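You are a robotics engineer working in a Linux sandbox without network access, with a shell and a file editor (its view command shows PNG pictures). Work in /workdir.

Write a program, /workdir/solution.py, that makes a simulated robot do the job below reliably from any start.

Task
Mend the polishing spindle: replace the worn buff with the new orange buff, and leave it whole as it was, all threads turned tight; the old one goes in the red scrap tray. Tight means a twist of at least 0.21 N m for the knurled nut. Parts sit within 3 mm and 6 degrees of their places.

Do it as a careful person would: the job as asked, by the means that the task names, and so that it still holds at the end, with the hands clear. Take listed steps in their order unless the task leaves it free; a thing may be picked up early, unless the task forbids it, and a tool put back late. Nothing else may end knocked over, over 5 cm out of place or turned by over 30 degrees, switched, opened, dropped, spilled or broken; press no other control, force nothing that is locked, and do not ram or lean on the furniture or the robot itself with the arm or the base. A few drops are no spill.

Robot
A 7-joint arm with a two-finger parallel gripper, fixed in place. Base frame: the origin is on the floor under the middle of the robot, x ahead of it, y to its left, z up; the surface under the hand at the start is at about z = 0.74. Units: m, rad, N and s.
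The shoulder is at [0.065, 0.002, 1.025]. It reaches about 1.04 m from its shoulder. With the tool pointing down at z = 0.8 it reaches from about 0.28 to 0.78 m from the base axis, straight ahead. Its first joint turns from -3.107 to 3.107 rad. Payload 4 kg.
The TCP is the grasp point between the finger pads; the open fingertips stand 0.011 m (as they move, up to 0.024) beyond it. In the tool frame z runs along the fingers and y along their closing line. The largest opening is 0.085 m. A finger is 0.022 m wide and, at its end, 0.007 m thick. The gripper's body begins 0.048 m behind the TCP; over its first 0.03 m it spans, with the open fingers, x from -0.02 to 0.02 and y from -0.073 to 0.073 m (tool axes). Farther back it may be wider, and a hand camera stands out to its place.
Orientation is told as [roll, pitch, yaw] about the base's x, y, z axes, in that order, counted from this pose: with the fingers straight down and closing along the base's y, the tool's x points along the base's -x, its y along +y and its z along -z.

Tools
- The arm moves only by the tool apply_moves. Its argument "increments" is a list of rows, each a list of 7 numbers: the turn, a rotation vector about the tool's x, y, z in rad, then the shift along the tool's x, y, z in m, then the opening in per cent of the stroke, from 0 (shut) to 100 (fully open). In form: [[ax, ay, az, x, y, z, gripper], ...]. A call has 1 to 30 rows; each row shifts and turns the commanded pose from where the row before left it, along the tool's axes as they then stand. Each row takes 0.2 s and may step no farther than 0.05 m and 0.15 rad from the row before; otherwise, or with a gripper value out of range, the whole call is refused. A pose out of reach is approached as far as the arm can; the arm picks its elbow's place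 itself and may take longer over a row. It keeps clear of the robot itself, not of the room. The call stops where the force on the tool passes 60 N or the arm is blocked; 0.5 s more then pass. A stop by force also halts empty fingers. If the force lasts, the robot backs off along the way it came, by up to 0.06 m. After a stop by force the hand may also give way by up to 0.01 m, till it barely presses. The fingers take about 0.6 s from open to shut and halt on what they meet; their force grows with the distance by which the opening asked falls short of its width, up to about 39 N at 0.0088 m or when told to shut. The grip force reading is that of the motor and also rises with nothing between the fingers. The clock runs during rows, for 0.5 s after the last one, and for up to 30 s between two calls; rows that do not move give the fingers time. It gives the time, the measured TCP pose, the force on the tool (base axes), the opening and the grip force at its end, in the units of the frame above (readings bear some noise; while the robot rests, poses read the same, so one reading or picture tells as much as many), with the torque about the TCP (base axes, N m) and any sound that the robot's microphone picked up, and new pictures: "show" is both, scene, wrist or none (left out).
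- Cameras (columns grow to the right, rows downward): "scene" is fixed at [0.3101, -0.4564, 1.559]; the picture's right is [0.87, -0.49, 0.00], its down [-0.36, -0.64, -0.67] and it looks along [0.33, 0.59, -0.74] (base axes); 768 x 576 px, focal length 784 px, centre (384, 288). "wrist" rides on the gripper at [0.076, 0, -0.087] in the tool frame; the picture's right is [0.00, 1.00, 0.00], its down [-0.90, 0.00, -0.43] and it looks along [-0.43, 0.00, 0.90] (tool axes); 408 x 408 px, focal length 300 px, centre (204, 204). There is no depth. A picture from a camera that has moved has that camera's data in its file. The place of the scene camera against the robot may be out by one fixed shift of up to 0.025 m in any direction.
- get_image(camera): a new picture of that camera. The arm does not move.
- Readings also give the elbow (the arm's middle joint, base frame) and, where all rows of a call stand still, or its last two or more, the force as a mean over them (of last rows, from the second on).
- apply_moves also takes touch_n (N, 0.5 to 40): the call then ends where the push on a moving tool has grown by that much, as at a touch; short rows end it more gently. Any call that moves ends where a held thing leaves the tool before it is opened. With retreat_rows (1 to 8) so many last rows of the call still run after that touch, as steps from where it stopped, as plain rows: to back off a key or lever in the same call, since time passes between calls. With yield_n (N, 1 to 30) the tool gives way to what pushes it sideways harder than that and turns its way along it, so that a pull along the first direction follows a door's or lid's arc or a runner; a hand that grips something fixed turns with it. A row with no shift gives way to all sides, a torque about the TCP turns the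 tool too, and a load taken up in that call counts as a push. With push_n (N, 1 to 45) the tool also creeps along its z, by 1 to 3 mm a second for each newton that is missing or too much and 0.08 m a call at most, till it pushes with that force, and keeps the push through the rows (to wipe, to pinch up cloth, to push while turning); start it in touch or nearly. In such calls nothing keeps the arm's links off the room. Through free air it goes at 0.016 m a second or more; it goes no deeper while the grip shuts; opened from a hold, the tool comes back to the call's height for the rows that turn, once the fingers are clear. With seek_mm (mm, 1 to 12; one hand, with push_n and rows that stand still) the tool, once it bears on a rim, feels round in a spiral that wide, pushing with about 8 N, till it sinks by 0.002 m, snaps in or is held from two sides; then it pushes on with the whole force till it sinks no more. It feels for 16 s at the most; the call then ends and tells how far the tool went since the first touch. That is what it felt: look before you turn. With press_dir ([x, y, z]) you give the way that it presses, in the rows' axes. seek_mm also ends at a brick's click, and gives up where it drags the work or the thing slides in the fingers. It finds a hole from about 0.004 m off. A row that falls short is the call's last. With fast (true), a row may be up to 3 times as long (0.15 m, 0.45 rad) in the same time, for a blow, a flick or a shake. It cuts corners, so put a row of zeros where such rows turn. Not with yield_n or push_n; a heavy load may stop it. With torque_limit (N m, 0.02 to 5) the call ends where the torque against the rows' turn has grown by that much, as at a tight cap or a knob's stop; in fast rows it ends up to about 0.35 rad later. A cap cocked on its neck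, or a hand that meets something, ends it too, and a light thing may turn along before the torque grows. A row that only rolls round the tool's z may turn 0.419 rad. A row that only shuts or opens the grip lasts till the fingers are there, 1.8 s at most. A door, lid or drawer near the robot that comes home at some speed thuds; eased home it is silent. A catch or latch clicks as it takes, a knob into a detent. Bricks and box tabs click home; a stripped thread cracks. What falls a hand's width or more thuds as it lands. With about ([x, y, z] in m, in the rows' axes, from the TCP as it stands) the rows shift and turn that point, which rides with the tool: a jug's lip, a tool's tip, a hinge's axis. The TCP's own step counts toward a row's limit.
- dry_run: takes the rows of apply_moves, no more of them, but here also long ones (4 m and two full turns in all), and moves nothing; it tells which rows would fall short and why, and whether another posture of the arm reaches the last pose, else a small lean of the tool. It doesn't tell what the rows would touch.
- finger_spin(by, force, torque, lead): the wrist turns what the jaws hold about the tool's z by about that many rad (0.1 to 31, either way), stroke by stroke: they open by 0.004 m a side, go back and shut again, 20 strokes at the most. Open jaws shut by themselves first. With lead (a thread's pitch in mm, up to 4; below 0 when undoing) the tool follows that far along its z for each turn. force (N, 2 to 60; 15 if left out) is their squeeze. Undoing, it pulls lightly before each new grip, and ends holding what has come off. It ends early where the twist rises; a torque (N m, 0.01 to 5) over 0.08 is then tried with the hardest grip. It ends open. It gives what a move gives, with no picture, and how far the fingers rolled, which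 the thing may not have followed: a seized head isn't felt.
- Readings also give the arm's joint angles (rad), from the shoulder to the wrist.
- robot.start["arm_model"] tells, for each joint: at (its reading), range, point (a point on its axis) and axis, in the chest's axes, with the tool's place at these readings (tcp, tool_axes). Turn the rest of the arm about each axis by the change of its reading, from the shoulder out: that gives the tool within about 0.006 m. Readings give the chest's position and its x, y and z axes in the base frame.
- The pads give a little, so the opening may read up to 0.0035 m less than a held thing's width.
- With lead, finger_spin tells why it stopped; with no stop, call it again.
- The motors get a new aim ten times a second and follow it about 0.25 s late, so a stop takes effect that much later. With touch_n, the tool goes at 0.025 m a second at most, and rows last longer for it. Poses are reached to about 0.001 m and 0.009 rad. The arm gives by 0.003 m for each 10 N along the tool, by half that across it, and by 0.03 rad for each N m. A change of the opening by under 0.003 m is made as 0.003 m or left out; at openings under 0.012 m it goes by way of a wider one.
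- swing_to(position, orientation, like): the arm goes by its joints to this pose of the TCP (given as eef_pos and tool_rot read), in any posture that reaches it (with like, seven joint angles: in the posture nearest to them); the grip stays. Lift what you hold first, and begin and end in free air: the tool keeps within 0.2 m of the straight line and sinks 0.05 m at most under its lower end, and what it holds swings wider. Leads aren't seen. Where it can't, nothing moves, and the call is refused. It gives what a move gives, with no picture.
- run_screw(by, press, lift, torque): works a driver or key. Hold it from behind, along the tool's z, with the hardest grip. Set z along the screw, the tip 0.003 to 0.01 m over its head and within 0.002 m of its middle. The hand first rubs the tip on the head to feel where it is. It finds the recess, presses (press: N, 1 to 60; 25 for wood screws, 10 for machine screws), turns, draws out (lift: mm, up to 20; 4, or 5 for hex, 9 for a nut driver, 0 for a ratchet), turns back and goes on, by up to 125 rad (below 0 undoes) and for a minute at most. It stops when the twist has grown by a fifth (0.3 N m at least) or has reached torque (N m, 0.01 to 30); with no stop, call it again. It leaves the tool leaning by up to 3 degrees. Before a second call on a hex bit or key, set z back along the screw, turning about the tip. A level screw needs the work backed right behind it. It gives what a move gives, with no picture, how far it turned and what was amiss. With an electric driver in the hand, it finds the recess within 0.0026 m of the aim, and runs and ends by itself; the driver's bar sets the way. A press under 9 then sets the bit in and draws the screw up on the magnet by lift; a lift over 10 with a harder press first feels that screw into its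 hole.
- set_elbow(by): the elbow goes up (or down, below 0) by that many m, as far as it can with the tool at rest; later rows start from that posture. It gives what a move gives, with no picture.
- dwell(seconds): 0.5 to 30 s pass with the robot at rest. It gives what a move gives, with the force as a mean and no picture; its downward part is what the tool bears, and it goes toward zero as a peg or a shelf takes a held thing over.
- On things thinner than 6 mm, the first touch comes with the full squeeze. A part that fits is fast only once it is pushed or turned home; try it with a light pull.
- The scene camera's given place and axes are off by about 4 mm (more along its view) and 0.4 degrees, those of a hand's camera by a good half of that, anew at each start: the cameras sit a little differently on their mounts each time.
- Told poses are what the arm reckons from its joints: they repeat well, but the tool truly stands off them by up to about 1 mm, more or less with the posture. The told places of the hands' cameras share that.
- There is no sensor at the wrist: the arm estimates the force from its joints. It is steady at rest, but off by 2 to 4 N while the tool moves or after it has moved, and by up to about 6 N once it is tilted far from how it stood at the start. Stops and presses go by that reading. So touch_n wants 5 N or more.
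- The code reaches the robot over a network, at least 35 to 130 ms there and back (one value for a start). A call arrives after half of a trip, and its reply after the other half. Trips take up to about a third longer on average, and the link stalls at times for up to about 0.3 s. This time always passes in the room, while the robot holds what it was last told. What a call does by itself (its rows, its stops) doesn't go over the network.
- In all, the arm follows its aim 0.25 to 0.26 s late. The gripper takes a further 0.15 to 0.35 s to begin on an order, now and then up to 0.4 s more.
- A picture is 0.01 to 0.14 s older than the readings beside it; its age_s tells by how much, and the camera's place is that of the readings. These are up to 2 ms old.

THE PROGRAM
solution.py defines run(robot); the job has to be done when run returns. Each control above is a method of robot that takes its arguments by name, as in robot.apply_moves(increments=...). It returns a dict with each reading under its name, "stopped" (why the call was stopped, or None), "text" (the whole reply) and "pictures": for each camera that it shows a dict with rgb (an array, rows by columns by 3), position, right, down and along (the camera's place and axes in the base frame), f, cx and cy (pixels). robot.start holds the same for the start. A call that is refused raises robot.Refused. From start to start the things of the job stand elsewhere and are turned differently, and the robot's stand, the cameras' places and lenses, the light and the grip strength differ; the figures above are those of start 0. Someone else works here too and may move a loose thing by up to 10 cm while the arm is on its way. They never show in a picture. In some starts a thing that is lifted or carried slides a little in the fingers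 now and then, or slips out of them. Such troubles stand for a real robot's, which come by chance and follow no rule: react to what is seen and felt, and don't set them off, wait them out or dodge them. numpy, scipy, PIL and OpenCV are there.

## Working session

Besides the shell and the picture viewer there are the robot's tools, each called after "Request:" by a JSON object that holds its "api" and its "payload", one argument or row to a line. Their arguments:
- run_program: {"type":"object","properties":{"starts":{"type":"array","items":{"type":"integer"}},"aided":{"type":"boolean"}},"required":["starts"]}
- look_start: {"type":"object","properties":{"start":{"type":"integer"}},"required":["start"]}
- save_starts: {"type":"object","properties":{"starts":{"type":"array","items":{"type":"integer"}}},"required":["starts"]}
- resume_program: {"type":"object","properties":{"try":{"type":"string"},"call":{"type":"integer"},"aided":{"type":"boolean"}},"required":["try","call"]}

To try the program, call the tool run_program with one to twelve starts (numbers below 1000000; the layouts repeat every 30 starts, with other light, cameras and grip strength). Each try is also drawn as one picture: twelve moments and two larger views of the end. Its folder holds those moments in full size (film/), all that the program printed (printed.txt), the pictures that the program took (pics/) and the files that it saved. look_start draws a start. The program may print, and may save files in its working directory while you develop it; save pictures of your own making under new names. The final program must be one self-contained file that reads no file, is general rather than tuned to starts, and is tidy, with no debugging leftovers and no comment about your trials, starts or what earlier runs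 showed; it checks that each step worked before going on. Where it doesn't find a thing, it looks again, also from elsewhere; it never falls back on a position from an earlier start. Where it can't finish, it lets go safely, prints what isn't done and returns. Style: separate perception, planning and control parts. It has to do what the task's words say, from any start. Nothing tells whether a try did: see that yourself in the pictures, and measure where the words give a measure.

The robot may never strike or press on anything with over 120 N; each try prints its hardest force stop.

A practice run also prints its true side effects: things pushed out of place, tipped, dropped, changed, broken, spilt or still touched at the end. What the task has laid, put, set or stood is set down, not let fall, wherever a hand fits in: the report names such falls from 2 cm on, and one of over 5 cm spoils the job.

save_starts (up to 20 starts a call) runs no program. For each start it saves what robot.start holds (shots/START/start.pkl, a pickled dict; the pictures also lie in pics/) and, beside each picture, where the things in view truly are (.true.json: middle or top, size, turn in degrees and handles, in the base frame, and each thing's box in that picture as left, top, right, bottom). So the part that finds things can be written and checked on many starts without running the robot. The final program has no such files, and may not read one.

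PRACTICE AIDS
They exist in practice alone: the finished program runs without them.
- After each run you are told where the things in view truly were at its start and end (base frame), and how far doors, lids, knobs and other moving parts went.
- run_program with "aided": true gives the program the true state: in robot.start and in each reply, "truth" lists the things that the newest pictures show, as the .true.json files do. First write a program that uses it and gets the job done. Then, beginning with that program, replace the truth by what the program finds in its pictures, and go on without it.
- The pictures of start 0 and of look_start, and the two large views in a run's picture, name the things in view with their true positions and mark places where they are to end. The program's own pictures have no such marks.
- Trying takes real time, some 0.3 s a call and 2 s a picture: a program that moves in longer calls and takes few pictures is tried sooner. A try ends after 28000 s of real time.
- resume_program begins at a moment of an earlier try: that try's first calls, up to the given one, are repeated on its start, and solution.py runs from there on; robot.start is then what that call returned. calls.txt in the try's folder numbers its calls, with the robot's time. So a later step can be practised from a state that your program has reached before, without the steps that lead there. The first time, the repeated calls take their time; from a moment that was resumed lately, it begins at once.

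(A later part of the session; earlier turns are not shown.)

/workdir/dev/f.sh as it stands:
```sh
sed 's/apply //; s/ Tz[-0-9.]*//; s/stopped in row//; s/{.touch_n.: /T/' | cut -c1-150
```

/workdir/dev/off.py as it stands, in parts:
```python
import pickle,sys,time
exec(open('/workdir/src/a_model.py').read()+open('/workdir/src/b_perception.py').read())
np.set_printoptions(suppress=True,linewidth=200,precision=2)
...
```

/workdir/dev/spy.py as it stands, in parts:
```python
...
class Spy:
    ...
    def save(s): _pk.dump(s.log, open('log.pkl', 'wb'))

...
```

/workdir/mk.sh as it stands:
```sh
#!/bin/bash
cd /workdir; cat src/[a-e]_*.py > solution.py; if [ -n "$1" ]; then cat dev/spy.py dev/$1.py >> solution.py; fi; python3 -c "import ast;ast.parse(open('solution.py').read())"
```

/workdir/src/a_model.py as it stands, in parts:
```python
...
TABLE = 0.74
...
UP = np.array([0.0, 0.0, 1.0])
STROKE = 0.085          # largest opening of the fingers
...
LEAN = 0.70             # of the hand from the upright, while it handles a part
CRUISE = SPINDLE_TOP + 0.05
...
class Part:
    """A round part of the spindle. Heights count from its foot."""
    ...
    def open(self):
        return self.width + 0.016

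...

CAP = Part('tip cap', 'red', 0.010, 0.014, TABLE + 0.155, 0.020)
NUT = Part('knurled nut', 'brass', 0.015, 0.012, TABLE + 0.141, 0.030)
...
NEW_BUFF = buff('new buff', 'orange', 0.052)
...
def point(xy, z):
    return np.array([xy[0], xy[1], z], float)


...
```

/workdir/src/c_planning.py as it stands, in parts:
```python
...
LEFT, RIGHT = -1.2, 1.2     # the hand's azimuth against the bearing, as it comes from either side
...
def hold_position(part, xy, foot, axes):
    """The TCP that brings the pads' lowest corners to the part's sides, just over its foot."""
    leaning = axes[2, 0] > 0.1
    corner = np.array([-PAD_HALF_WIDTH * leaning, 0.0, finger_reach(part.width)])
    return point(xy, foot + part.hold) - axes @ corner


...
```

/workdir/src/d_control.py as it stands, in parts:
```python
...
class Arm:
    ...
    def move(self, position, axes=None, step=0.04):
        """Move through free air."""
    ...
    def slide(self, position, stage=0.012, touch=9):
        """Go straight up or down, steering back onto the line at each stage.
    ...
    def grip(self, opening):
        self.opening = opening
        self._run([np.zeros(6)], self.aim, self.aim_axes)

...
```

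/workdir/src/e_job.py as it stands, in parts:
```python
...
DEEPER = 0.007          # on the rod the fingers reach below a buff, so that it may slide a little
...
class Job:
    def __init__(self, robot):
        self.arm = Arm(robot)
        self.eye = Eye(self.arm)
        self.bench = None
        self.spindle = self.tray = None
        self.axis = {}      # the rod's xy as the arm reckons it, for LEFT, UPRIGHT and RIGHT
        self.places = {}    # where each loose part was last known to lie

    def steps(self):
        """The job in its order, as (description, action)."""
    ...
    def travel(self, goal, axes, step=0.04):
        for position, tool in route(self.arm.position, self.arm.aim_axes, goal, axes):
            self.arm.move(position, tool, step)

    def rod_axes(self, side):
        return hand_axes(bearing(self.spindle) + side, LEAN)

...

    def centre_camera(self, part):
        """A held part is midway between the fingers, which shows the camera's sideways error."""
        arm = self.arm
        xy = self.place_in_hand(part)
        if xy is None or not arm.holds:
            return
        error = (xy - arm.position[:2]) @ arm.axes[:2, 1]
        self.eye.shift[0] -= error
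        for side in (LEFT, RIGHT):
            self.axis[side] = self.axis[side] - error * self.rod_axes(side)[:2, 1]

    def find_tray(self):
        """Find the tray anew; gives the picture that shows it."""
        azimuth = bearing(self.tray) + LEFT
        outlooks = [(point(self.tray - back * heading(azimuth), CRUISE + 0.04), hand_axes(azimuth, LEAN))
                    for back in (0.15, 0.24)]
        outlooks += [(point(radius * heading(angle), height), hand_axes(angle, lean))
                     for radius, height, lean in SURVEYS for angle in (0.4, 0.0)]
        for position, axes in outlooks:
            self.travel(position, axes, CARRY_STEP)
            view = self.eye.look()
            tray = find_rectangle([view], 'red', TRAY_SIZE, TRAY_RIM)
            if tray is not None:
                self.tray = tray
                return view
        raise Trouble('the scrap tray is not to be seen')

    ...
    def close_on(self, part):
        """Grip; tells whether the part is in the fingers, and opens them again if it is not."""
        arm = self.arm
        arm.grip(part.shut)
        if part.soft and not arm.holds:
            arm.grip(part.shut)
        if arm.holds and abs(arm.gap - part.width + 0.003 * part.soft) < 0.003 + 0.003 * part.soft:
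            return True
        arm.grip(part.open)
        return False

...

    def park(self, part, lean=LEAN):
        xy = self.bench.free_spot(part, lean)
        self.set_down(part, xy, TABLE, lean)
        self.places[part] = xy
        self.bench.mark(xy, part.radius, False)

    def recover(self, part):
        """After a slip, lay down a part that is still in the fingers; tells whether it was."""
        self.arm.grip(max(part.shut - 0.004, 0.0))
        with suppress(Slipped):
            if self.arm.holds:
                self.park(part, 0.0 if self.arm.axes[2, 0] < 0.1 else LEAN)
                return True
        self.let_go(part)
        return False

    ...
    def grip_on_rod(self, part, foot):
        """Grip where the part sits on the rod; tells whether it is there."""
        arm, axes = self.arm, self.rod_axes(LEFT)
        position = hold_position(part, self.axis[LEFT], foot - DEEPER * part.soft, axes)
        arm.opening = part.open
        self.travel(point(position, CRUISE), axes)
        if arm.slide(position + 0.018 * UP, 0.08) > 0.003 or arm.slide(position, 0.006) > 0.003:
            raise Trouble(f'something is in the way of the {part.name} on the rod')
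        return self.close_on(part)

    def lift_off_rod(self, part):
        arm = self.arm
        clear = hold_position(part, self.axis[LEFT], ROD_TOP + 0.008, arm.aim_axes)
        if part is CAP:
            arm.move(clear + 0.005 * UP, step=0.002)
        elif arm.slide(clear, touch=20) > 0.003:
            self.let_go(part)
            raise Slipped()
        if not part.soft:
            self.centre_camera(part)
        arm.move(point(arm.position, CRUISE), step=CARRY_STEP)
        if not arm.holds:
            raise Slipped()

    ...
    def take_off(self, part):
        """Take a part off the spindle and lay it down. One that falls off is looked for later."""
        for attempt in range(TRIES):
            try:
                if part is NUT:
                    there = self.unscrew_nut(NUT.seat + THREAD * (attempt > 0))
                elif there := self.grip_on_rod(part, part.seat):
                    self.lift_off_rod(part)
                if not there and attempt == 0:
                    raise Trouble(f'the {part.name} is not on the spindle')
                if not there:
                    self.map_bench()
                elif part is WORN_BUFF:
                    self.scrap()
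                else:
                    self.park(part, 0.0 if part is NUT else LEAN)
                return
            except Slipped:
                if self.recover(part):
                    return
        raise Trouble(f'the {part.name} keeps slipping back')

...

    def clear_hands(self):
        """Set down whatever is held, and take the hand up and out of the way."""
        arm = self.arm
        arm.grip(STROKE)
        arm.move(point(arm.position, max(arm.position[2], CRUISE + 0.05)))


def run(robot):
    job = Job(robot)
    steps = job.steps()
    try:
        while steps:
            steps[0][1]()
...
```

```bash
cd /workdir && sed -n '1,44p;117,137p;144,168p;185,190p;198,226p;247,252p;261,320p' runs/026_start5/trace.txt | sh dev/f.sh
```

```text
>> find_job
#1 t8 swing n0  p[0.4799, 0.0, 1.2005] F[1.2, -1.6, 0.7] g85.2/0.1 
#2 t9 n1  p[0.4801, -0.0001, 1.2003] F[1.2, -1.6, 0.7] g85.2/0.1 
#3 t11 n5  p[0.4612, 0.1939, 1.1595] F[0.8, -1.0, -1.1] g85.2/0.1 
#5 t14 n5  p[0.4997, 0.0021, 1.1604] F[-0.1, -0.6, -0.2] g85.2/0.2 
#7 t15 n5  p[0.4605, -0.195, 1.1603] F[2.1, 1.2, 0.6] g85.2/0.2 
>> find_axis
#9 t20 n11  p[0.5943, -0.0442, 0.9634] F[0.4, -0.1, 1.5] g85.2/0.0 
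   fit r10.0 z0.909 at [ 0.5967 -0.0422] moved [-1.3 -0.2] r9.79 s1.00
#12 t22 n8  p[0.5968, -0.0427, 0.9491] F[-0.8, -1.9, 1.8] g85.2/0.0 
   fit r10.0 z0.909 at [ 0.598  -0.0413] moved [1.3 0.9] r10.03 s0.88
#14 t26 n15  p[0.5968, -0.0422, 0.9486] F[2.6, -0.7, 0.9] g85.2/0.1 
   fit r10.0 z0.909 at [ 0.5937 -0.0421] moved [-3.   0.1] r10.00 s0.93
#16 t30 n15  p[0.5965, -0.0418, 0.9486] F[1.2, -1.0, 1.8] g85.2/0.1 
   fit r10.0 z0.909 at [ 0.5949 -0.038 ] moved [-1.8  4.2] r10.03 s0.89
#18 t33 n8  p[0.5798, 0.0153, 0.9641] F[1.8, -2.4, 2.2] g85.2/0.0 
   fit r10.0 z0.909 at [ 0.5937 -0.0396] moved [-3.   2.6] r9.90 s0.84
#20 t34 n2  p[0.5962, -0.043, 0.9634] F[2.1, -0.3, 1.1] g85.2/0.1 
   fit r10.0 z0.909 at [ 0.5936 -0.0396] moved [-3.1  2.6] r9.83 s1.00
>> take_off tip cap
>> grip_on_rod tip cap 0.895
#22 t36 n1  p[0.5937, -0.0339, 0.9639] F[2.7, -1.7, 0.9] g36.0/0.0 red ti[0.595, -0.04, 0.905] t0
#23 t38 n6 T9} p[0.5938, -0.0347, 0.9404] F[1.7, -1.0, 1.0] g36.0/0.1 red ti[0.595, -0.04, 0.905] t0
#24 t38 n2 T9} p[0.5936, -0.0338, 0.9344] F[1.6, -0.9, 0.8] g36.0/0.1 red ti[0.595, -0.04, 0.905] t0
#25 t40 n2 T9} p[0.5938, -0.0336, 0.9285] F[3.1, -0.7, 2.7] g36.0/0.1 red ti[0.595, -0.04, 0.905] t0
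#26 t41 n2 T9} p[0.5938, -0.0336, 0.9226] F[2.7, -0.8, 1.5] g36.0/0.0 red ti[0.595, -0.04, 0.905] t0
#27 t42 n1  p[0.5931, -0.0339, 0.9227] F[0.4, -0.8, 2.4] g20.1/35.0 red ti[0.595, -0.04, 0.905] t0
<< grip_on_rod True
>> lift_off_rod tip cap
#28 t44 n10  p[0.5947, -0.0336, 0.9433] F[1.3, -1.5, -1.0] g20.1/34.7 heard: pop | red ti[0.597, -0.04, 0.925] t0
>> centre_camera tip cap
>> place_in_hand tip cap
   fit r10.0 z0.930 at [ 0.5976 -0.0406] moved [ 0.8 -0.4] r9.87 s1.00
<< place_in_hand [ 0.5976 -0.0406]
#30 t45 n1  p[0.5941, -0.0339, 0.9639] F[2.6, -1.0, -1.1] g20.1/35.3 red ti[0.596, -0.04, 0.946] t0
>> park tip cap 0.7
>> set_down tip cap [0.494 0.078] 0.74 0.7
#31 t48 n7  p[0.4903, 0.0839, 0.964] F[2.3, -0.9, -0.1] g20.1/35.2 red ti[0.494, 0.078, 0.946] t0
#32 t50 n7  p[0.4906, 0.0835, 0.7973] F[2.1, -1.4, 0.1] g20.1/35.1 red ti[0.494, 0.078, 0.779] t0
#33 t52 n8 T6} p[0.4907, 0.0844, 0.7676] F[3.7, 0.7, 2.5] g20.1/34.8  8: TOUCH; the commanded pose now lies on the row's line, as far along as the too
>> let_go tip cap
#34 t53 n1  p[0.4907, 0.0844, 0.7676] F[3.7, 0.7, 2.1] g35.7/0.0 red ti[0.494, 0.079, 0.749] t0
#35 t56 n10  p[0.4911, 0.0841, 0.9638] F[0.5, 0.7, -0.4] g35.7/0.0 red ti[0.494, 0.079, 0.749] t0
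>> take_off knurled nut
>> take_off steel flange
>> grip_on_rod steel flange 0.868
#103 t207 n6  p[0.5928, -0.0349, 0.9641] F[0.5, -0.5, 2.1] g38.4/0.0 steel [0.595, -0.04, 0.874] t0
#104 t210 n12 T9} p[0.5932, -0.034, 0.9174] F[1.9, -2.4, 2.7] g38.4/0.1 steel [0.595, -0.04, 0.874] t0
#105 t211 n2 T9} p[0.5931, -0.0343, 0.9115] F[2.2, -1.9, 2.7] g38.4/0.1 steel [0.595, -0.04, 0.874] t0
#106 t212 n2 T9} p[0.5931, -0.0343, 0.9051] F[2.3, -2.1, 1.8] g38.4/0.1 steel [0.595, -0.04, 0.874] t0
#107 t213 n2 T9} p[0.5936, -0.034, 0.899] F[2.5, -1.6, 0.8] g38.4/0.0 steel [0.595, -0.04, 0.874] t0
#108 t214 n1  p[0.5935, -0.0341, 0.8988] F[2.5, -1.4, 1.0] g21.3/34.2 steel [0.595, -0.04, 0.874] t0
<< grip_on_rod True
>> lift_off_rod steel flange
#109 t216 n4 T20} p[0.5936, -0.0341, 0.911] F[2.1, -1.9, -1.2] g21.3/35.0 steel [0.595, -0.04, 0.887] t0
#110 t217 n4 T20} p[0.5932, -0.0343, 0.9233] F[3.1, -1.0, -2.0] g21.3/34.6 steel [0.595, -0.04, 0.899] t0
#111 t218 n4 T20} p[0.5926, -0.0346, 0.9351] F[1.0, -1.4, -0.1] g21.3/34.7 steel [0.595, -0.041, 0.911] t0
#112 t219 n2 T20} p[0.5937, -0.0336, 0.9415] F[2.0, -1.8, -1.2] g21.3/34.9 steel [0.596, -0.04, 0.917] t0
>> centre_camera steel flange
>> place_in_hand steel flange
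   fit r19.0 z0.914 at [ 0.5955 -0.0405] moved [-0.3 -0.2] r18.57 s1.00
<< place_in_hand [ 0.5955 -0.0405]
#114 t220 n1  p[0.5936, -0.034, 0.9633] F[2.4, -0.7, -1.3] g21.3/34.6 steel [0.595, -0.04, 0.939] t0
>> park steel flange 0.7
>> set_down steel flange [0.446 0.134] 0.74 0.7
>> take_off white buff
>> grip_on_rod white buff 0.852
#120 t233 n6  p[0.5954, -0.0367, 0.9632] F[0.5, -2.3, 1.0] g68.4/0.1 white [0.595, -0.04, 0.86] t0
#121 t237 n19 T9} p[0.5939, -0.0359, 0.8873] F[1.7, -1.1, 3.5] g68.4/0.1 white [0.595, -0.04, 0.86] t0
#122 t238 n2 T9} p[0.5943, -0.0357, 0.8817] F[1.2, -1.3, 3.6] g68.4/0.0 white [0.595, -0.04, 0.86] t0
#123 t239 n2 T9} p[0.5937, -0.0363, 0.8753] F[2.7, -1.7, 1.9] g68.4/0.0 white [0.595, -0.04, 0.86] t0
#124 t240 n2 T9} p[0.5938, -0.0362, 0.8698] F[3.2, -1.4, 2.4] g68.4/0.0 white [0.595, -0.04, 0.86] t0
#125 t242 n1  p[0.5937, -0.0363, 0.87] F[2.9, -1.3, 2.7] g48.0/2.0 white [0.595, -0.04, 0.86] t0
<< grip_on_rod True
>> lift_off_rod white buff
#126 t243 n4 T20} p[0.5938, -0.036, 0.8816] F[1.0, 0.1, -0.9] g48.0/1.5 white [0.595, -0.04, 0.872] t1
#127 t244 n4 T20} p[0.5939, -0.036, 0.894] F[0.6, -1.3, -0.9] g48.0/1.2 white [0.595, -0.04, 0.884] t1
#128 t245 n4 T20} p[0.5939, -0.0361, 0.8977] F[0.7, -0.8, -0.5] g48.0/1.4  2: LEFT | white [0.595, -0.04, 0.887] t1
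#129 t247 n4 T20} p[0.5942, -0.0363, 0.9097] F[0.6, -2.0, -0.9] g48.0/1.7 white [0.595, -0.04, 0.899] t1
#130 t248 n4 T20} p[0.594, -0.0359, 0.9216] F[0.9, -3.0, 0.1] g48.0/1.8 white [0.595, -0.04, 0.911] t1
#131 t249 n4 T20} p[0.5949, -0.0363, 0.9339] F[1.9, 0.4, 0.4] g48.0/1.7 white [0.596, -0.04, 0.924] t1
#132 t250 n2  p[0.5946, -0.0359, 0.9646] F[1.6, -0.9, -1.3] g48.0/1.9 white [0.596, -0.04, 0.954] t1
>> park white buff 0.7
>> set_down white buff [0.446 0.014] 0.74 0.7
#133 t252 n7  p[0.4441, 0.0176, 0.9639] F[1.3, -1.9, 1.0] g48.0/2.0 white [0.446, 0.014, 0.953] t1
#134 t254 n7  p[0.4441, 0.0171, 0.7942] F[0.9, -0.5, 1.0] g48.0/2.3 white [0.446, 0.014, 0.784] t1
#135 t257 n8 T6} p[0.4438, 0.0181, 0.7639] F[2.0, -1.5, 1.9] g48.0/1.9 white [0.445, 0.015, 0.753] t1
>> let_go white buff
#136 t258 n1  p[0.4438, 0.0181, 0.7639] F[2.0, -1.6, 2.0] g68.1/0.1 white [0.445, 0.015, 0.748] t0
#137 t261 n11  p[0.4444, 0.0179, 0.9638] F[1.7, -1.1, 2.6] g68.1/0.1 white [0.445, 0.015, 0.748] t0
>> centre_camera upper spacer
>> place_in_hand upper spacer
   fit r13.0 z0.924 at [ 0.5953 -0.04  ] moved [0.2 0.6] r12.82 s1.00
<< place_in_hand [ 0.5953 -0.04  ]
#151 t283 n2  p[0.5923, -0.0336, 0.9638] F[1.6, 0.2, -1.0] g25.2/34.9 black [0.594, -0.039, 0.944] t0
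>> park upper spacer 0.7
>> take_off yellow buff
>> grip_on_rod yellow buff 0.822
#157 t297 n7  p[0.5935, -0.0359, 0.9634] F[1.5, -1.3, -0.7] g68.4/0.0 yellow[0.595, -0.04, 0.83] t0
#158 t303 n21 T9} p[0.5945, -0.0367, 0.8846] F[1.7, -0.7, 1.8] g68.4/0.2 yellow[0.595, -0.04, 0.83] t0
#159 t305 n7 T9} p[0.5935, -0.0375, 0.857] F[2.3, -1.7, 3.9] g68.4/0.2 yellow[0.595, -0.04, 0.83] t0
#160 t306 n2 T9} p[0.5942, -0.0364, 0.8515] F[2.1, -1.3, 1.9] g68.4/0.0 yellow[0.595, -0.04, 0.83] t0
#161 t307 n2 T9} p[0.5943, -0.0361, 0.8453] F[1.7, -0.4, 1.6] g68.4/0.1 yellow[0.595, -0.04, 0.83] t0
#162 t308 n2 T9} p[0.5937, -0.0366, 0.8399] F[2.6, -0.1, 1.4] g68.4/0.1 yellow[0.595, -0.04, 0.83] t0
#163 t309 n1  p[0.5937, -0.0365, 0.8401] F[1.9, 0.2, 1.5] g47.1/14.2 yellow[0.595, -0.04, 0.83] t0
<< grip_on_rod True
>> lift_off_rod yellow buff
#164 t310 n4 T20} p[0.5935, -0.0364, 0.8478] F[1.7, -1.8, -1.8] g48.3/1.1  3: LEFT | yellow[0.595, -0.04, 0.833] t0
#165 t311 n4 T20} p[0.5937, -0.0361, 0.86] F[1.1, -1.3, -0.1] g48.3/2.0 yellow[0.595, -0.04, 0.845] t0
#166 t313 n4 T20} p[0.5938, -0.0359, 0.872] F[0.8, -1.1, 0.1] g48.3/1.9 yellow[0.595, -0.04, 0.857] t0
#167 t314 n4 T20} p[0.5937, -0.0365, 0.8839] F[1.9, -1.0, -0.4] g48.3/2.0 yellow[0.595, -0.04, 0.869] t0
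#168 t316 n4 T20} p[0.5935, -0.0365, 0.8958] F[1.0, -1.5, 0.3] g48.3/1.7 yellow[0.595, -0.04, 0.881] t0
#169 t317 n4 T20} p[0.5937, -0.0355, 0.9077] F[2.0, -1.2, 0.2] g48.3/2.3 yellow[0.595, -0.039, 0.893] t0
#170 t318 n4 T20} p[0.5939, -0.0366, 0.9198] F[2.7, -0.7, -1.1] g48.3/2.0 yellow[0.595, -0.04, 0.905] t0
#171 t320 n4 T20} p[0.5942, -0.036, 0.9323] F[2.2, -1.9, -1.4] g48.3/2.1 yellow[0.595, -0.04, 0.917] t0
#172 t321 n1 T20} p[0.5944, -0.0361, 0.934] F[2.1, -1.5, -1.8] g48.3/2.0 yellow[0.595, -0.04, 0.919] t0
#173 t322 n2  p[0.5951, -0.0357, 0.9641] F[2.8, -1.0, -1.1] g48.3/1.8 yellow[0.596, -0.04, 0.949] t0
>> park yellow buff 0.7
>> set_down yellow buff [ 0.446 -0.082] 0.74 0.7
#174 t324 n7  p[0.4444, -0.0774, 0.9639] F[3.2, -1.4, 1.8] g48.3/0.9 yellow[0.445, -0.081, 0.949] t0
#175 t326 n7  p[0.4448, -0.0779, 0.7943] F[1.5, -1.3, 2.6] g48.3/1.9 yellow[0.446, -0.082, 0.779] t0
#176 t328 n8 T6} p[0.4452, -0.0776, 0.7635] F[1.4, -1.1, 1.5] g48.3/1.8 yellow[0.446, -0.081, 0.749] t0
>> let_go yellow buff
#177 t330 n1  p[0.4452, -0.0772, 0.7636] F[2.0, 0.1, 1.4] g68.1/0.2 yellow[0.447, -0.08, 0.748] t0
#178 t332 n11  p[0.4449, -0.0768, 0.9636] F[1.3, -0.9, -1.4] g68.1/0.1 yellow[0.447, -0.08, 0.748] t0
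>> centre_camera lower spacer
>> place_in_hand lower spacer
   fit r13.0 z0.924 at [ 0.5958 -0.0389] moved [0.2 1.6] r13.14 s0.82
<< place_in_hand [ 0.5958 -0.0389]
#196 t359 n2  p[0.5936, -0.0334, 0.9642] F[2.2, 0.1, 1.0] g25.2/34.8 black [0.595, -0.039, 0.944] t0
>> park lower spacer 0.7
>> take_off worn buff
>> grip_on_rod worn buff 0.792
#203 t376 n8  p[0.5928, -0.0358, 0.9636] F[2.6, -1.6, 1.3] g68.4/0.0 worn b[0.595, -0.04, 0.8] t0
#204 t381 n21 T9} p[0.5938, -0.0372, 0.8838] F[2.2, -1.3, 2.6] g68.4/0.0 worn b[0.595, -0.04, 0.8] t0
#205 t385 n15 T9} p[0.5942, -0.0376, 0.8282] F[1.9, -1.5, 1.5] g68.4/0.1 worn b[0.595, -0.04, 0.8] t0
#206 t386 n2 T9} p[0.5932, -0.0372, 0.8219] F[2.2, 0.7, 2.0] g68.4/0.0 worn b[0.595, -0.04, 0.8] t0
#207 t387 n2 T9} p[0.5935, -0.0364, 0.8152] F[2.4, -1.8, 3.0] g68.4/0.0 worn b[0.595, -0.04, 0.8] t0
#208 t388 n2 T9} p[0.5932, -0.0371, 0.8098] F[0.9, -2.4, 1.6] g68.4/0.0 worn b[0.595, -0.04, 0.8] t0
#209 t389 n1  p[0.5939, -0.0365, 0.8104] F[3.1, -1.4, 1.6] g46.5/19.2 worn b[0.595, -0.04, 0.8] t0
<< grip_on_rod True
>> lift_off_rod worn buff
#210 t390 n4 T20} p[0.5937, -0.0369, 0.8164] F[2.2, -0.4, -0.3] g48.0/1.3  3: LEFT | worn b[0.595, -0.04, 0.803] t1
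#211 t391 n4 T20} p[0.5941, -0.0376, 0.8282] F[3.3, 0.9, -1.8] g48.3/1.5 worn b[0.595, -0.04, 0.815] t1
#212 t393 n4 T20} p[0.5936, -0.0363, 0.8395] F[4.0, 0.0, -1.9] g48.0/1.4 worn b[0.595, -0.04, 0.826] t1
#213 t394 n4 T20} p[0.5933, -0.0366, 0.8518] F[3.9, 0.5, -2.4] g48.0/0.9 worn b[0.595, -0.04, 0.838] t0
#214 t396 n4 T20} p[0.5931, -0.036, 0.8632] F[3.1, 1.5, -2.6] g48.0/1.0 worn b[0.595, -0.04, 0.839] t2
#215 t397 n4 T20} p[0.5922, -0.0366, 0.8767] F[2.1, -1.5, -1.3] g47.7/0.1 worn b[0.595, -0.04, 0.8] t0
#216 t398 n4 T20} p[0.5933, -0.037, 0.8884] F[1.3, -0.5, -0.1] g47.7/0.0 worn b[0.595, -0.04, 0.8] t0
#217 t400 n4 T20} p[0.5934, -0.0365, 0.9007] F[1.6, -1.7, -1.1] g47.7/0.0 worn b[0.595, -0.04, 0.8] t0
#218 t401 n4 T20} p[0.5926, -0.0367, 0.9118] F[3.0, -0.3, -0.4] g47.7/0.1 worn b[0.595, -0.04, 0.8] t0
#219 t403 n4 T20} p[0.593, -0.0368, 0.9241] F[1.3, -1.8, -0.9] g47.7/0.0 worn b[0.595, -0.04, 0.8] t0
#220 t404 n3 T20} p[0.593, -0.0363, 0.9349] F[0.7, -1.8, -1.8] g47.7/0.0 worn b[0.595, -0.04, 0.8] t0
#221 t405 n2  p[0.5926, -0.0361, 0.9643] F[2.1, -1.1, -0.8] g47.7/0.0 worn b[0.595, -0.04, 0.8] t0
>> recover worn buff
#222 t406 n1  p[0.5926, -0.0361, 0.964] F[2.1, -1.2, -0.8] g43.5/0.0 worn b[0.595, -0.04, 0.8] t0
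>> let_go worn buff
#223 t407 n1  p[0.5925, -0.0361, 0.964] F[2.1, -1.1, -0.7] g67.5/0.0 worn b[0.595, -0.04, 0.8] t0
#224 t408 n1  p[0.5925, -0.0361, 0.964] F[2.1, -1.2, -0.7] g67.5/0.0 worn b[0.595, -0.04, 0.8] t0
<< recover False
>> grip_on_rod worn buff 0.792
#225 t409 n1  p[0.5938, -0.0365, 0.9638] F[1.1, -2.3, 0.2] g67.5/0.0 worn b[0.595, -0.04, 0.8] t0
#226 t414 n21 T9} p[0.593, -0.0354, 0.8832] F[0.3, -0.4, 2.3] g67.5/0.0 worn b[0.595, -0.04, 0.8] t0
#227 t417 n14 T9} p[0.5934, -0.0366, 0.8271] F[2.1, -1.1, 3.2] g67.5/0.0 worn b[0.595, -0.04, 0.8] t0
#228 t418 n2 T9} p[0.5933, -0.0363, 0.8209] F[2.5, -0.1, 2.3] g67.5/0.0 worn b[0.595, -0.04, 0.8] t0
#229 t419 n2 T9} p[0.5934, -0.0365, 0.815] F[2.0, 0.2, 2.5] g67.5/0.1 worn b[0.595, -0.04, 0.8] t0
#230 t420 n2 T9} p[0.5937, -0.0362, 0.8095] F[1.6, -0.6, 0.6] g67.5/0.1 worn b[0.595, -0.04, 0.8] t0
#231 t421 n1  p[0.5938, -0.0361, 0.8096] F[1.6, -0.4, 0.8] g48.3/2.4 worn b[0.595, -0.04, 0.8] t1
<< grip_on_rod True
>> lift_off_rod worn buff
#232 t423 n4 T20} p[0.5937, -0.0365, 0.8215] F[2.7, -0.2, -0.5] g48.0/1.0  4: LEFT | worn b[0.595, -0.04, 0.812] t0
#233 t424 n4 T20} p[0.5934, -0.0364, 0.8328] F[2.6, -0.9, -2.2] g48.3/0.8 worn b[0.595, -0.04, 0.823] t0
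#234 t426 n4 T20} p[0.5938, -0.0364, 0.8457] F[1.7, -1.7, -0.3] g48.3/1.9 worn b[0.595, -0.04, 0.836] t0
#235 t427 n4 T20} p[0.5935, -0.036, 0.857] F[3.9, -0.3, -2.3] g48.0/0.4 worn b[0.595, -0.04, 0.846] t0
#236 t429 n4 T20} p[0.5934, -0.036, 0.8689] F[4.0, -0.6, -1.8] g48.0/1.4 worn b[0.595, -0.04, 0.859] t0
#237 t430 n4 T20} p[0.5936, -0.0365, 0.8817] F[4.8, -1.6, -2.4] g48.0/1.7 worn b[0.595, -0.04, 0.871] t0
#238 t431 n4 T20} p[0.593, -0.0365, 0.8925] F[4.1, -2.0, -3.0] g48.3/1.7 worn b[0.595, -0.04, 0.875] t2
#239 t433 n4 T20} p[0.5934, -0.0362, 0.9039] F[3.9, 0.4, -4.7] g48.3/2.1 worn b[0.595, -0.04, 0.876] t4
#240 t434 n4 T20} p[0.5921, -0.0366, 0.9177] F[1.1, -0.7, -0.2] g47.7/0.1 worn b[0.595, -0.04, 0.8] t0
#241 t436 n4 T20} p[0.5926, -0.0363, 0.9303] F[3.0, -0.8, -1.8] g47.7/0.2 worn b[0.595, -0.04, 0.8] t0
#242 t437 n2 T20} p[0.5934, -0.0368, 0.9344] F[1.3, -1.8, -1.8] g47.7/0.1 worn b[0.595, -0.04, 0.8] t0
#243 t438 n2  p[0.5928, -0.0367, 0.9649] F[2.5, 0.9, -0.7] g47.7/0.2 worn b[0.595, -0.04, 0.8] t0
>> recover worn buff
#244 t439 n1  p[0.593, -0.0366, 0.965] F[2.9, 0.4, -0.6] g44.1/0.0 worn b[0.595, -0.04, 0.8] t0
>> let_go worn buff
#245 t440 n1  p[0.5928, -0.0367, 0.9639] F[2.8, -0.1, 0.2] g67.5/0.1 worn b[0.595, -0.04, 0.8] t0
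#246 t441 n1  p[0.5928, -0.0366, 0.9639] F[2.8, -0.1, 0.3] g67.5/0.1 worn b[0.595, -0.04, 0.8] t0
<< recover False
>> grip_on_rod worn buff 0.792
#247 t442 n1  p[0.5928, -0.0366, 0.9639] F[2.8, -0.1, 0.3] g67.5/0.1 worn b[0.595, -0.04, 0.8] t0
#248 t447 n21 T9} p[0.5927, -0.0353, 0.8833] F[1.8, -1.0, 1.8] g67.5/0.1 worn b[0.595, -0.04, 0.8] t0
```

```bash
cd /workdir && for s in 4 5 6 7 8 9; do echo == $s; grep -A2 '>> centre_camera' runs/026_start$s/trace.txt | grep -v place_in_hand | grep -v '^--' | paste - - | cut -c1-150; done
```

```text
== 4
>> centre_camera tip cap	   fit r10.0 z0.929 at [0.5959 0.0096] moved [-0.1  0. ] r9.90 s1.00
>> centre_camera steel flange	   fit r19.0 z0.915 at [0.5957 0.0093] moved [ 0.3 -0.1] r18.73 s1.00
>> centre_camera upper spacer	   fit r13.0 z0.924 at [0.5958 0.0098] moved [0.1 0.1] r12.97 s0.74
>> centre_camera lower spacer	   fit r13.0 z0.924 at [0.5956 0.0094] moved [ 0.5 -0.2] r12.79 s0.81
== 5
>> centre_camera tip cap	   fit r10.0 z0.930 at [ 0.5976 -0.0406] moved [ 0.8 -0.4] r9.87 s1.00
>> centre_camera steel flange	   fit r19.0 z0.914 at [ 0.5955 -0.0405] moved [-0.3 -0.2] r18.57 s1.00
>> centre_camera upper spacer	   fit r13.0 z0.924 at [ 0.5953 -0.04  ] moved [0.2 0.6] r12.82 s1.00
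>> centre_camera lower spacer	   fit r13.0 z0.924 at [ 0.5958 -0.0389] moved [0.2 1.6] r13.14 s0.82
== 6
>> centre_camera tip cap	   fit r10.0 z0.930 at [0.6467 0.0101] moved [0.3 0.6] r9.90 s0.97
>> centre_camera steel flange	   fit r19.0 z0.914 at [0.6456 0.0089] moved [ 0.6 -0.6] r18.74 s0.97
>> centre_camera upper spacer	   fit r13.0 z0.924 at [0.6449 0.0088] moved [ 0.5 -0.3] r13.22 s0.73
>> centre_camera lower spacer	   fit r13.0 z0.924 at [0.6441 0.0091] moved [-0.3 -0.7] r12.84 s0.80
== 7
>> centre_camera tip cap	   fit r10.0 z0.930 at [0.5966 0.0098] moved [ 0.2 -0.5] r9.84 s0.97
>> centre_camera steel flange	   fit r19.0 z0.914 at [0.5957 0.0104] moved [0.  0.2] r18.42 s1.00
>> centre_camera upper spacer	   fit r13.0 z0.924 at [0.5966 0.0089] moved [ 0.2 -0.5] r12.93 s0.89
>> centre_camera lower spacer	   fit r13.0 z0.924 at [0.5965 0.0097] moved [0.1 0.1] r12.61 s0.85
== 8
>> centre_camera tip cap	   fit r10.0 z0.929 at [ 0.5464 -0.0897] moved [ 0.9 -0.5] r9.85 s1.00
>> centre_camera steel flange	   fit r19.0 z0.914 at [ 0.5452 -0.0896] moved [ 0.3 -0.6] r18.61 s1.00
>> centre_camera upper spacer	   fit r13.0 z0.924 at [ 0.545  -0.0888] moved [ 0.1 -0.3] r12.74 s0.87
>> centre_camera lower spacer	   fit r13.0 z0.924 at [ 0.5451 -0.0905] moved [ 0.3 -1. ] r12.81 s0.88
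== 9
>> centre_camera tip cap	   fit r10.0 z0.929 at [0.595  0.0095] moved [-0.2  0.5] r9.96 s0.93
>> centre_camera steel flange	   fit r19.0 z0.914 at [0.5947 0.0102] moved [0.1 0.8] r18.94 s0.96
>> centre_camera upper spacer	   fit r13.0 z0.924 at [0.5937 0.0092] moved [-0.5 -0.1] r12.92 s1.00
>> centre_camera lower spacer	   fit r13.0 z0.924 at [0.5961 0.0096] moved [-0.1  0.4] r12.66 s0.75
```

```bash
cd /workdir && cat dev/st0.py; sed -n '252,262p' runs/026_start5/trace.txt | sh dev/f.sh; sed -n '195,206p' runs/026_start5/calls.txt | cut -c1-120; cat dev/t2.py | head -40
```

```text
def restore(robot):
    spy = Spy(robot); j = Job(spy)
    j.eye.shift = np.array([0.00065, -0.00018, -0.00635]); j.eye.mat_tint = np.array([-0.149, -0.251])
    j.axis = {1.2: np.array([0.5962, 0.05896]), 0.0: np.array([0.59563, 0.05996]), -1.2: np.array([0.5949, 0.05988])}; j.spindle = j.axis[0.0]
    j.places[CAP] = np.array([0.494, 0.182]); j.arm.opening = j.arm.gap
    return spy, j, j.arm
>> park lower spacer 0.7
>> set_down lower spacer [0.414 0.206] 0.74 0.7
#197 t362 n13  p[0.4088, 0.2107, 0.9633] F[2.4, -2.5, 0.4] g25.2/34.6 black [0.413, 0.207, 0.942] t0
#198 t364 n7  p[0.4095, 0.2101, 0.7967] F[0.5, -0.9, 1.7] g25.2/35.0 black [0.414, 0.206, 0.776] t0
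#199 t367 n8 T6} p[0.4094, 0.2104, 0.7678] F[2.3, -2.9, 2.9] g25.2/34.5  8: TOUCH; the commanded pose now lies on the row's line, as far along as the 
#200 t368 n1 T6} p[0.4087, 0.211, 0.7677] F[1.7, -2.7, 2.8] g25.2/34.8  1: TOUCH; the commanded pose now lies on the row's line, as far along as the t
>> let_go lower spacer
#201 t370 n1  p[0.4087, 0.2109, 0.7677] F[1.8, -2.8, 2.4] g42.3/0.0 black [0.413, 0.207, 0.747] t0
#202 t372 n10  p[0.4093, 0.2102, 0.9644] F[2.1, -1.1, 0.0] g42.3/0.0 black [0.413, 0.207, 0.747] t0
>> take_off worn buff
>> grip_on_rod worn buff 0.792
195 358.2 s get_image
196 359.3 s apply_moves
197 362.5 s apply_moves
198 364.5 s apply_moves
199 367.1 s apply_moves
200 368.5 s apply_moves
201 369.7 s apply_moves
202 372.5 s apply_moves
203 375.5 s apply_moves
204 381.1 s apply_moves
205 384.7 s apply_moves
206 385.7 s apply_moves
def run(robot):
    spy = Spy(robot); j = Job(spy); arm = j.arm
    j.eye.shift = np.array([-0.0002, 0.0001, -0.0049]); j.eye.mat_tint = np.array([-0.142, -0.2455])
    j.axis = {1.2: np.array([0.5954, 0.0593]), 0.0: np.array([0.5957, 0.06]), -1.2: np.array([0.5955, 0.0605])}; j.spindle = j.axis[0.0]
    part = STACK[1]; axes = j.rod_axes(LEFT); arm.opening = part.open
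    P = hold_position(part, j.axis[LEFT], part.seat, axes)
    def st():
        t = spy.truth['white buff']; return '[%.0f b%.0f t%d f%.1f Fz%.0f%s]' % ((arm.position[2] - P[2]) * 1e3, (t['centre'][2] - 0.86) * 1e3, t['tilt'], arm.reading['finger_force'], arm.reading['contact_force'][2], ' LEFT' if arm.reading['stopped'] else '')
    for w, step, off in ((0.0485, 0.01, (0, 0)), (0.0485, 0.003, (0, 0)), (0.0485, 0.003, (1.5, 0)), (0.0485, 0.003, (0, 1.5)), (0.0495, 0.01, (0, 0)), (0.0495, 0.003, (1.5, 0)), (0.0495, 0.003, (0, 1.5)), (0.0478, 0.003, (0, 0)), (0.047, 0.003, (0, 0)), (0.044, 0.003, (0, 0)), (0.040, 0.003, (0, 0))):
        arm.grip(part.open); arm.settle(P, axes); arm.grip(w); out = [st()]
        d = (off[0] * heading(bearing(j.spindle) + LEFT) + off[1] * axes[:2, 1]) * 1e-3
        for h in (0.012, 0.024, 0.036):
            s = arm.push(P + point(d, h), step=step, touch_n=None) if False else arm.push(P + point(d, h), step=step, show='wrist' if h > 0.03 else 'none')
            out.append(st())
            if s or arm.reading['contact_force'][2] < -15: break
        arm.push(P, step=0.004); out.append(st())
        print(w, step, off, 'gap', arm.gap, *out)
    spy.save()
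```

```bash
cd /workdir && cat > dev/t5.py <<'EOF'
def run(robot):
    spy = Spy(robot); j = Job(spy); arm = j.arm
    j.spindle = np.array([0.595, -0.04]); c = np.array([0.5955, -0.0395])
    axes = j.rod_axes(LEFT); y = axes[:, 1]
    ROD = Part('rod', 'steel', 0.005, 0.0, 0, 0.010)
    arm.opening = 0.026
    j.travel(point(hold_position(ROD, c, 0.9, axes), CRUISE), axes)
    for foot in (0.875, 0.815):
        P = hold_position(ROD, c, foot, axes); out = []
        for off in (0, -1.5, 1.5, -0.7, 0.7, 0):
            arm.move(P + 0.012 * UP + off * 1e-3 * y); arm.slide(P + off * 1e-3 * y, 0.006)
            a = (arm.position - P) @ y; f0 = np.array(arm.reading['contact_force']) @ y
            arm.grip(0.0); b = (arm.position - P) @ y; f1 = np.array(arm.reading['contact_force']) @ y
            g = arm.gap, arm.reading['finger_force']
            arm.grip(0.026)
            print('foot %.3f off %.1f before %.2f gripped %.2f after %.2f  F %.1f -> %.1f' % (foot, off, a * 1e3, b * 1e3, (arm.position - P) @ y * 1e3, f0, f1), g)
    spy.save()
EOF
./mk.sh t5
```

```text
(no output)
```

Request:
{"api": "resume_program", "payload": {
  "try": "026_start5",
  "call": 202,
  "aided": true
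}}

```text
start 5: the program ran to its end; ended at 439 s after 61 calls; force stops 0; side effects: none; picture: runs/027_start5/film.png
truly, at the start (base frame, m): new orange buff middle [0.626, -0.225, 0.748], turned -161.0 degrees; yellow buff middle [0.595, -0.04, 0.83], turned -90.0 degrees; white buff middle [0.595, -0.04, 0.86], turned -90.0 degrees; steel flange middle [0.595, -0.04, 0.874], turned -90.0 degrees; knurled nut middle [0.595, -0.04, 0.887], turned -90.0 degrees; red tip cap middle [0.595, -0.04, 0.905], turned -90.0 degrees; worn buff middle [0.595, -0.04, 0.8], turned -90.0 degrees; red scrap tray top [0.655, 0.18, 0.744], turned -90.0 degrees; scrap tray middle [0.655, 0.18, 0.754], turned -90.0 degrees
truly, at the end (base frame, m): new orange buff middle [0.626, -0.225, 0.748], turned -161.0 degrees; black spacer middle [0.413, 0.207, 0.747], turned -59.0 degrees; yellow buff middle [0.447, -0.08, 0.748], turned -95.0 degrees; black spacer middle [0.485, 0.208, 0.747], turned -63.0 degrees; white buff middle [0.445, 0.015, 0.748], turned -82.0 degrees; steel flange middle [0.446, 0.135, 0.746], turned -69.0 degrees; knurled nut middle [0.526, 0.142, 0.746], turned -125.0 degrees; red tip cap middle [0.494, 0.079, 0.749], turned -77.0 degrees; worn buff middle [0.595, -0.04, 0.8], turned -90.0 degrees; scrap tray middle [0.655, 0.18, 0.754], turned -90.0 degrees; leaflet middle [0.886, -0.171, 0.873], turned -92.0 degrees
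foot 0.875 off 0.0 before 0.41 gripped 0.66 after -0.60  F -1.3 -> -0.7 (0.0093, 35.3)
foot 0.875 off -1.5 before -1.70 gripped 0.80 after -1.51  F -2.7 -> 0.6 (0.0093, 34.6)
foot 0.875 off 1.5 before 1.50 gripped 0.67 after 1.45  F -2.8 -> -4.8 (0.0093, 34.4)
foot 0.875 off -0.7 before -0.76 gripped 0.61 after -0.66  F -1.8 -> -0.4 (0.0093, 35.4)
foot 0.875 off 0.7 before 0.76 gripped 0.66 after 0.66  F -1.1 -> -1.5 (0.0093, 34.9)
foot 0.875 off 0.0 before -0.07 gripped 0.72 after -0.41  F 0.6 -> 1.2 (0.0093, 35.5)
foot 0.815 off 0.0 before -0.12 gripped 0.63 after -0.02  F -1.0 -> 0.8 (0.0099, 34.5)
foot 0.815 off -1.5 before -1.49 gripped 0.51 after -1.60  F 0.1 -> 2.1 (0.0099, 34.8)
foot 0.815 off 1.5 before 1.25 gripped 1.15 after 1.15  F -0.6 -> -0.7 (0.0099, 34.5)
foot 0.815 off -0.7 before -0.57 gripped 0.64 after -0.64  F -2.5 -> -0.5 (0.0099, 34.5)
foot 0.815 off 0.7 before 0.56 gripped 0.75 after 0.66  F -1.1 -> -0.5 (0.0099, 34.8)
foot 0.815 off 0.0 before -0.35 gripped 0.63 after -0.28  F -1.1 -> 2.0 (0.0099, 34.5)
```

```bash
cd /workdir && python3 - <<'EOF'
import re
p='src/e_job.py'; s=open(p).read()
a=s.index('    def centre_camera'); b=s.index('    def find_tray')
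s=s[:a]+'''    def feel_rod(self):
        """Pinch the bare rod from either side, which draws the hand to its very middle.

        The shift shows the camera's sideways error, and with it that of the rod's place.
        """
        arm, axes = self.arm, self.rod_axes(LEFT)
        position = hold_position(ROD, self.axis[LEFT], ROD.seat, axes)
        arm.opening = NEW_BUFF.open
        shifts = []
        for aside in (-0.0015, 0.0015):
            self.travel(position + aside * axes[:, 1], axes) if not shifts else arm.move(position + aside * axes[:, 1])
            if self.close_on(ROD):
                shifts.append((arm.position - position) @ axes[:, 1])
                arm.grip(ROD.open)
        if len(shifts) == 2:
            self.eye.shift[0] += np.mean(shifts)
            for side in (LEFT, RIGHT):
                self.axis[side] = self.axis[side] + np.mean(shifts) * self.rod_axes(side)[:2, 1]

'''+s[b:]
s=s.replace('''        if not part.soft:
            self.centre_camera(part)
''','')
open(p,'w').write(s)
EOF
grep -n "recover\|thud\|LEFT" runs/026_start8/trace.txt | head -40 | sh dev/f.sh
```

```text
215:#170 t319 n4 T20} p[0.5437, -0.0849, 0.8469] F[0.6, 2.0, -1.5] g48.4/0.9  3: LEFT | yellow[0.545, -0.09, 0.831] t1
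260:#203 t372 n13  p[0.3525, 0.1696, 0.9642] F[0.6, 0.1, -1.0] g0.0/27.1 heard: thud |  13: LEFT | black [0.431, 0.159, 0.747] t0
261:>> recover lower spacer
266:<< recover False
293:#229 t415 n4 T20} p[0.5439, -0.0848, 0.8199] F[0.3, 2.6, -0.8] g48.4/0.8  4: LEFT | worn b[0.545, -0.09, 0.81] t1
353:#275 t477 n4 T9} p[0.5435, -0.0844, 0.8506] F[2.6, 2.6, 1.7] g48.0/2.3  1: LEFT | new or[0.545, -0.09, 0.834] t0
436:#340 t561 n4 T9} p[0.5436, -0.0837, 0.8557] F[-0.3, 0.8, 1.1] g48.4/1.4  4: LEFT | yellow[0.545, -0.09, 0.839] t1
509:#393 t624 n4 T9} p[0.5443, -0.0863, 0.8775] F[-1.8, 0.9, 1.6] g48.0/2.5  4: LEFT | white [0.545, -0.09, 0.86] t0
532:#409 t642 n7  p[0.4904, -0.0572, 0.9637] F[-0.6, 1.6, -0.4] g0.0/27.0 heard: thud |  5: LEFT | steel [0.344, -0.051, 0.746] t0
533:>> recover steel flange
538:<< recover False
```

```bash
cd /workdir && sed -n '256,270p;520,560p' runs/026_start8/trace.txt | sh dev/f.sh
```

```text
<< place_in_hand [ 0.5451 -0.0905]
#202 t368 n2  p[0.5441, -0.0826, 0.9667] F[-0.1, 1.3, 0.1] g25.3/33.5 black [0.431, 0.159, 0.747] t0
>> park lower spacer 0.7
>> set_down lower spacer [0.358 0.166] 0.74 0.7
#203 t372 n13  p[0.3525, 0.1696, 0.9642] F[0.6, 0.1, -1.0] g0.0/27.1 heard: thud |  13: LEFT | black [0.431, 0.159, 0.747] t0
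>> recover lower spacer
#204 t373 n1  p[0.3528, 0.1698, 0.9643] F[0.8, 0.3, -1.0] g0.0/27.2 black [0.431, 0.159, 0.747] t0
>> let_go lower spacer
#205 t374 n1  p[0.3528, 0.1697, 0.9643] F[0.8, 0.3, -1.1] g42.5/0.1 black [0.431, 0.159, 0.747] t0
#206 t375 n1  p[0.3528, 0.1697, 0.9643] F[0.7, 0.3, -1.0] g42.5/0.1 black [0.431, 0.159, 0.747] t0
<< recover False
>> grip_on_rod lower spacer 0.808
#207 t377 n8  p[0.5438, -0.0835, 0.9642] F[0.1, 1.7, -1.6] g42.5/0.1 black [0.431, 0.159, 0.747] t0
#208 t382 n21 T9} p[0.5427, -0.0817, 0.8832] F[0.2, 0.8, 0.1] g42.5/0.0 black [0.431, 0.159, 0.747] t0
#209 t384 n8 T9} p[0.5429, -0.0825, 0.8533] F[0.2, 1.1, -0.6] g42.5/0.0 black [0.431, 0.159, 0.747] t0
   fit r19.0 z0.744 at [ 0.3981 -0.0176] moved [0.1 0.4] r18.77 s1.00
<< look_for [ 0.3981 -0.0176]
#401 t632 n1  p[0.3953, -0.0107, 0.7961] F[-1.2, 1.4, -1.4] g38.1/0.1 steel [0.399, -0.018, 0.746] t0
   fit r19.0 z0.744 at [ 0.3981 -0.0179] moved [ 0.  -0.2] r18.70 s1.00
#403 t634 n1  p[0.397, -0.0113, 0.7911] F[-0.8, 1.7, 1.6] g38.1/0.0 steel [0.399, -0.018, 0.746] t0
#404 t635 n3 T7} p[0.3959, -0.0115, 0.7814] F[-0.8, 0.6, 0.0] g38.1/0.1 steel [0.399, -0.018, 0.746] t0
#405 t636 n3 T7} p[0.3955, -0.0109, 0.772] F[0.0, 1.1, -0.6] g38.1/0.0 steel [0.399, -0.018, 0.746] t0
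#406 t637 n1  p[0.3955, -0.0106, 0.7721] F[0.5, 2.7, -0.5] g21.1/34.1 steel [0.398, -0.018, 0.747] t0
#407 t638 n3  p[0.3952, -0.0109, 0.8025] F[1.0, 1.0, -1.2] g21.1/33.9 steel [0.398, -0.019, 0.777] t0
<< take_from_bench -1.2
>> thread_on steel flange -1.2 0.868
#408 t640 n7  p[0.3941, -0.0106, 0.9638] F[-0.4, 1.5, -0.4] g21.1/34.3 steel [0.397, -0.018, 0.938] t0
#409 t642 n7  p[0.4904, -0.0572, 0.9637] F[-0.6, 1.6, -0.4] g0.0/27.0 heard: thud |  5: LEFT | steel [0.344, -0.051, 0.746] t0
>> recover steel flange
#410 t643 n1  p[0.4903, -0.0573, 0.9637] F[-0.2, 1.1, -0.2] g0.0/27.2 steel [0.344, -0.051, 0.746] t0
>> let_go steel flange
#411 t644 n1  p[0.4903, -0.0573, 0.9637] F[-0.2, 1.1, -0.3] g38.1/0.1 steel [0.344, -0.051, 0.746] t0
#412 t645 n1  p[0.4903, -0.0572, 0.9637] F[-0.2, 1.1, -0.3] g38.1/0.0 steel [0.344, -0.051, 0.746] t0
<< recover False
>> grip_on_rod steel flange 0.868
#413 t646 n2  p[0.5425, -0.0826, 0.9635] F[-0.7, 2.4, -1.3] g38.1/0.1 steel [0.344, -0.051, 0.746] t0
#414 t649 n12 T9} p[0.5428, -0.0826, 0.9175] F[-1.5, 2.0, 0.0] g38.1/0.0 steel [0.344, -0.051, 0.746] t0
#415 t650 n2 T9} p[0.5431, -0.0825, 0.9118] F[-1.3, 1.7, -0.3] g38.1/0.0 steel [0.344, -0.051, 0.746] t0
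#416 t651 n2 T9} p[0.5424, -0.0826, 0.9059] F[-1.4, 1.7, 1.3] g38.1/0.1 steel [0.344, -0.051, 0.746] t0
#417 t652 n2 T9} p[0.5428, -0.0825, 0.9001] F[-1.5, 1.2, 0.6] g38.1/0.2 steel [0.344, -0.051, 0.746] t0
#418 t653 n1  p[0.5433, -0.0823, 0.9001] F[1.0, 1.4, 0.8] g9.9/34.2 steel [0.344, -0.051, 0.746] t0
#419 t654 n1  p[0.5428, -0.0825, 0.9001] F[-0.8, 2.2, -0.7] g37.6/0.0 steel [0.344, -0.051, 0.746] t0
<< grip_on_rod False
>> take_from_bench steel flange
>> map_bench (0.5, 1.16, 0.55)
#420 t656 n2  p[0.5428, -0.0821, 0.9646] F[0.9, 2.8, -0.2] g85.1/0.1 steel [0.344, -0.051, 0.746] t0
#421 t659 n13  p[0.4602, 0.1951, 1.1602] F[0.8, 0.6, -1.8] g85.1/0.1 steel [0.344, -0.051, 0.746] t0
#423 t661 n5  p[0.4997, -0.0, 1.1602] F[-0.2, 0.6, -1.0] g85.1/0.0 steel [0.344, -0.051, 0.746] t0
#425 t663 n5  p[0.4605, -0.1943, 1.1598] F[0.9, 1.5, -0.6] g85.1/0.1 steel [0.344, -0.051, 0.746] t0
#427 t666 n8  p[0.3433, -0.0453, 0.9633] F[-0.5, 1.3, 1.1] g38.5/0.2 steel [0.344, -0.051, 0.746] t0
#428 t668 n4  p[0.3426, -0.0443, 0.8306] F[-0.6, 1.4, 0.0] g38.5/0.0 steel [0.344, -0.051, 0.746] t0
>> look_for steel flange [ 0.344 -0.052] 0.74
   fit r19.0 z0.744 at [ 0.3441 -0.0503] moved [0.1 1.7] r18.77 s1.00
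<< look_for [ 0.3441 -0.0503]
#430 t669 n1  p[0.3431, -0.0435, 0.7967] F[-0.6, 2.6, 0.1] g38.5/0.0 steel [0.344, -0.051, 0.746] t0
   fit r19.0 z0.744 at [ 0.3442 -0.0503] moved [ 0.1 -0.1] r18.70 s0.98
```

```bash
cd /workdir && python3 - <<'EOF'
p='src/e_job.py'; s=open(p).read()
a=s.index('    def feel_rod'); b=s.index('    def find_tray')
s=s[:a]+'''    def feel_rod(self):
        """Pinch the bare rod from either side, which draws the hand to its very middle.

        The shift shows the camera's sideways error, and with it that of the rod's place.
        """
        arm, opening, across = self.arm, self.arm.opening, self.arm.aim_axes[:, 1]
        position = hold_position(ROD, self.axis[LEFT], ROD.seat, arm.aim_axes)
        shifts = []
        for aside in (-0.0015, 0.0015):
            arm.move(position + aside * across, step=0.02)
            arm.grip(ROD.shut)
            if abs(arm.gap - ROD.width) < 0.003:
                shifts.append((arm.position - position) @ across)
            arm.grip(opening)
        if len(shifts) == 2:
            self.eye.shift[0] += np.mean(shifts)
            for side in (LEFT, RIGHT):
                self.axis[side] = self.axis[side] + np.mean(shifts) * self.rod_axes(side)[:2, 1]

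'''+s[b:]
s=s.replace('''        position = hold_position(part, self.axis[LEFT], foot - DEEPER * part.soft, axes)
        arm.opening = part.open
        self.travel(point(position, CRUISE), axes)
        if arm.slide''','''        arm.opening = part.open
        self.travel(point(hold_position(part, self.axis[LEFT], foot, axes), CRUISE), axes)
        if part.soft:
            self.feel_rod()
        position = hold_position(part, self.axis[LEFT], foot - DEEPER * part.soft, axes)
        if arm.slide''')
s=s.replace('''        self.places = {}    # where each loose part was last known to lie
''','''        self.places = {}    # where each loose part was last known to lie
        self.gripped = None  # the part that the fingers last closed on
''')
s=s.replace('''0.003 + 0.003 * part.soft:
            return True''','''0.003 + 0.003 * part.soft:
            self.gripped = part
            return True''')
a=s.index('    def clear_hands'); b=s.index('def run(')
s=s[:a]+'''    def clear_hands(self):
        """Lay down a part that is still held, and take the open hand up and out of the way."""
        arm = self.arm
        with suppress(Trouble, Slipped, arm.robot.Refused):
            if arm.holds and self.gripped:
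                self.park(self.gripped)
        with suppress(Trouble, Slipped, arm.robot.Refused):
            arm.grip(STROKE)
            arm.move(point(arm.position, max(arm.position[2], CRUISE + 0.05)))


'''+s[b:]
s=s.replace("self.park(part, 0.0 if self.arm.axes[2, 0] < 0.1 else LEAN)","self.park(part)").replace("self.park(part, 0.0 if part is NUT else LEAN)","self.park(part)")
s=s.replace('''    def park(self, part, lean=LEAN):
''','''    def park(self, part):
        """Lay the held part on a free spot, with the hand leaning as it was when it took it."""
        lean = LEAN if self.arm.axes[2, 0] > 0.1 else 0.0
''')
open(p,'w').write(s)
p='src/a_model.py'; s=open(p).read()
s=s.replace("CAP = Part(","ROD = Part('rod', 'steel', 0.005, 0.0, TABLE + 0.138, 0.010)   # its upper end, above the buffs\nCAP = Part(")
open(p,'w').write(s)
EOF
grep -n "axes\[2, 0\]" src/*.py; ./mk.sh t1
```

```text
src/c_planning.py:12:    leaning = axes[2, 0] > 0.1
src/e_job.py:222:        lean = LEAN if self.arm.axes[2, 0] > 0.1 else 0.0
```

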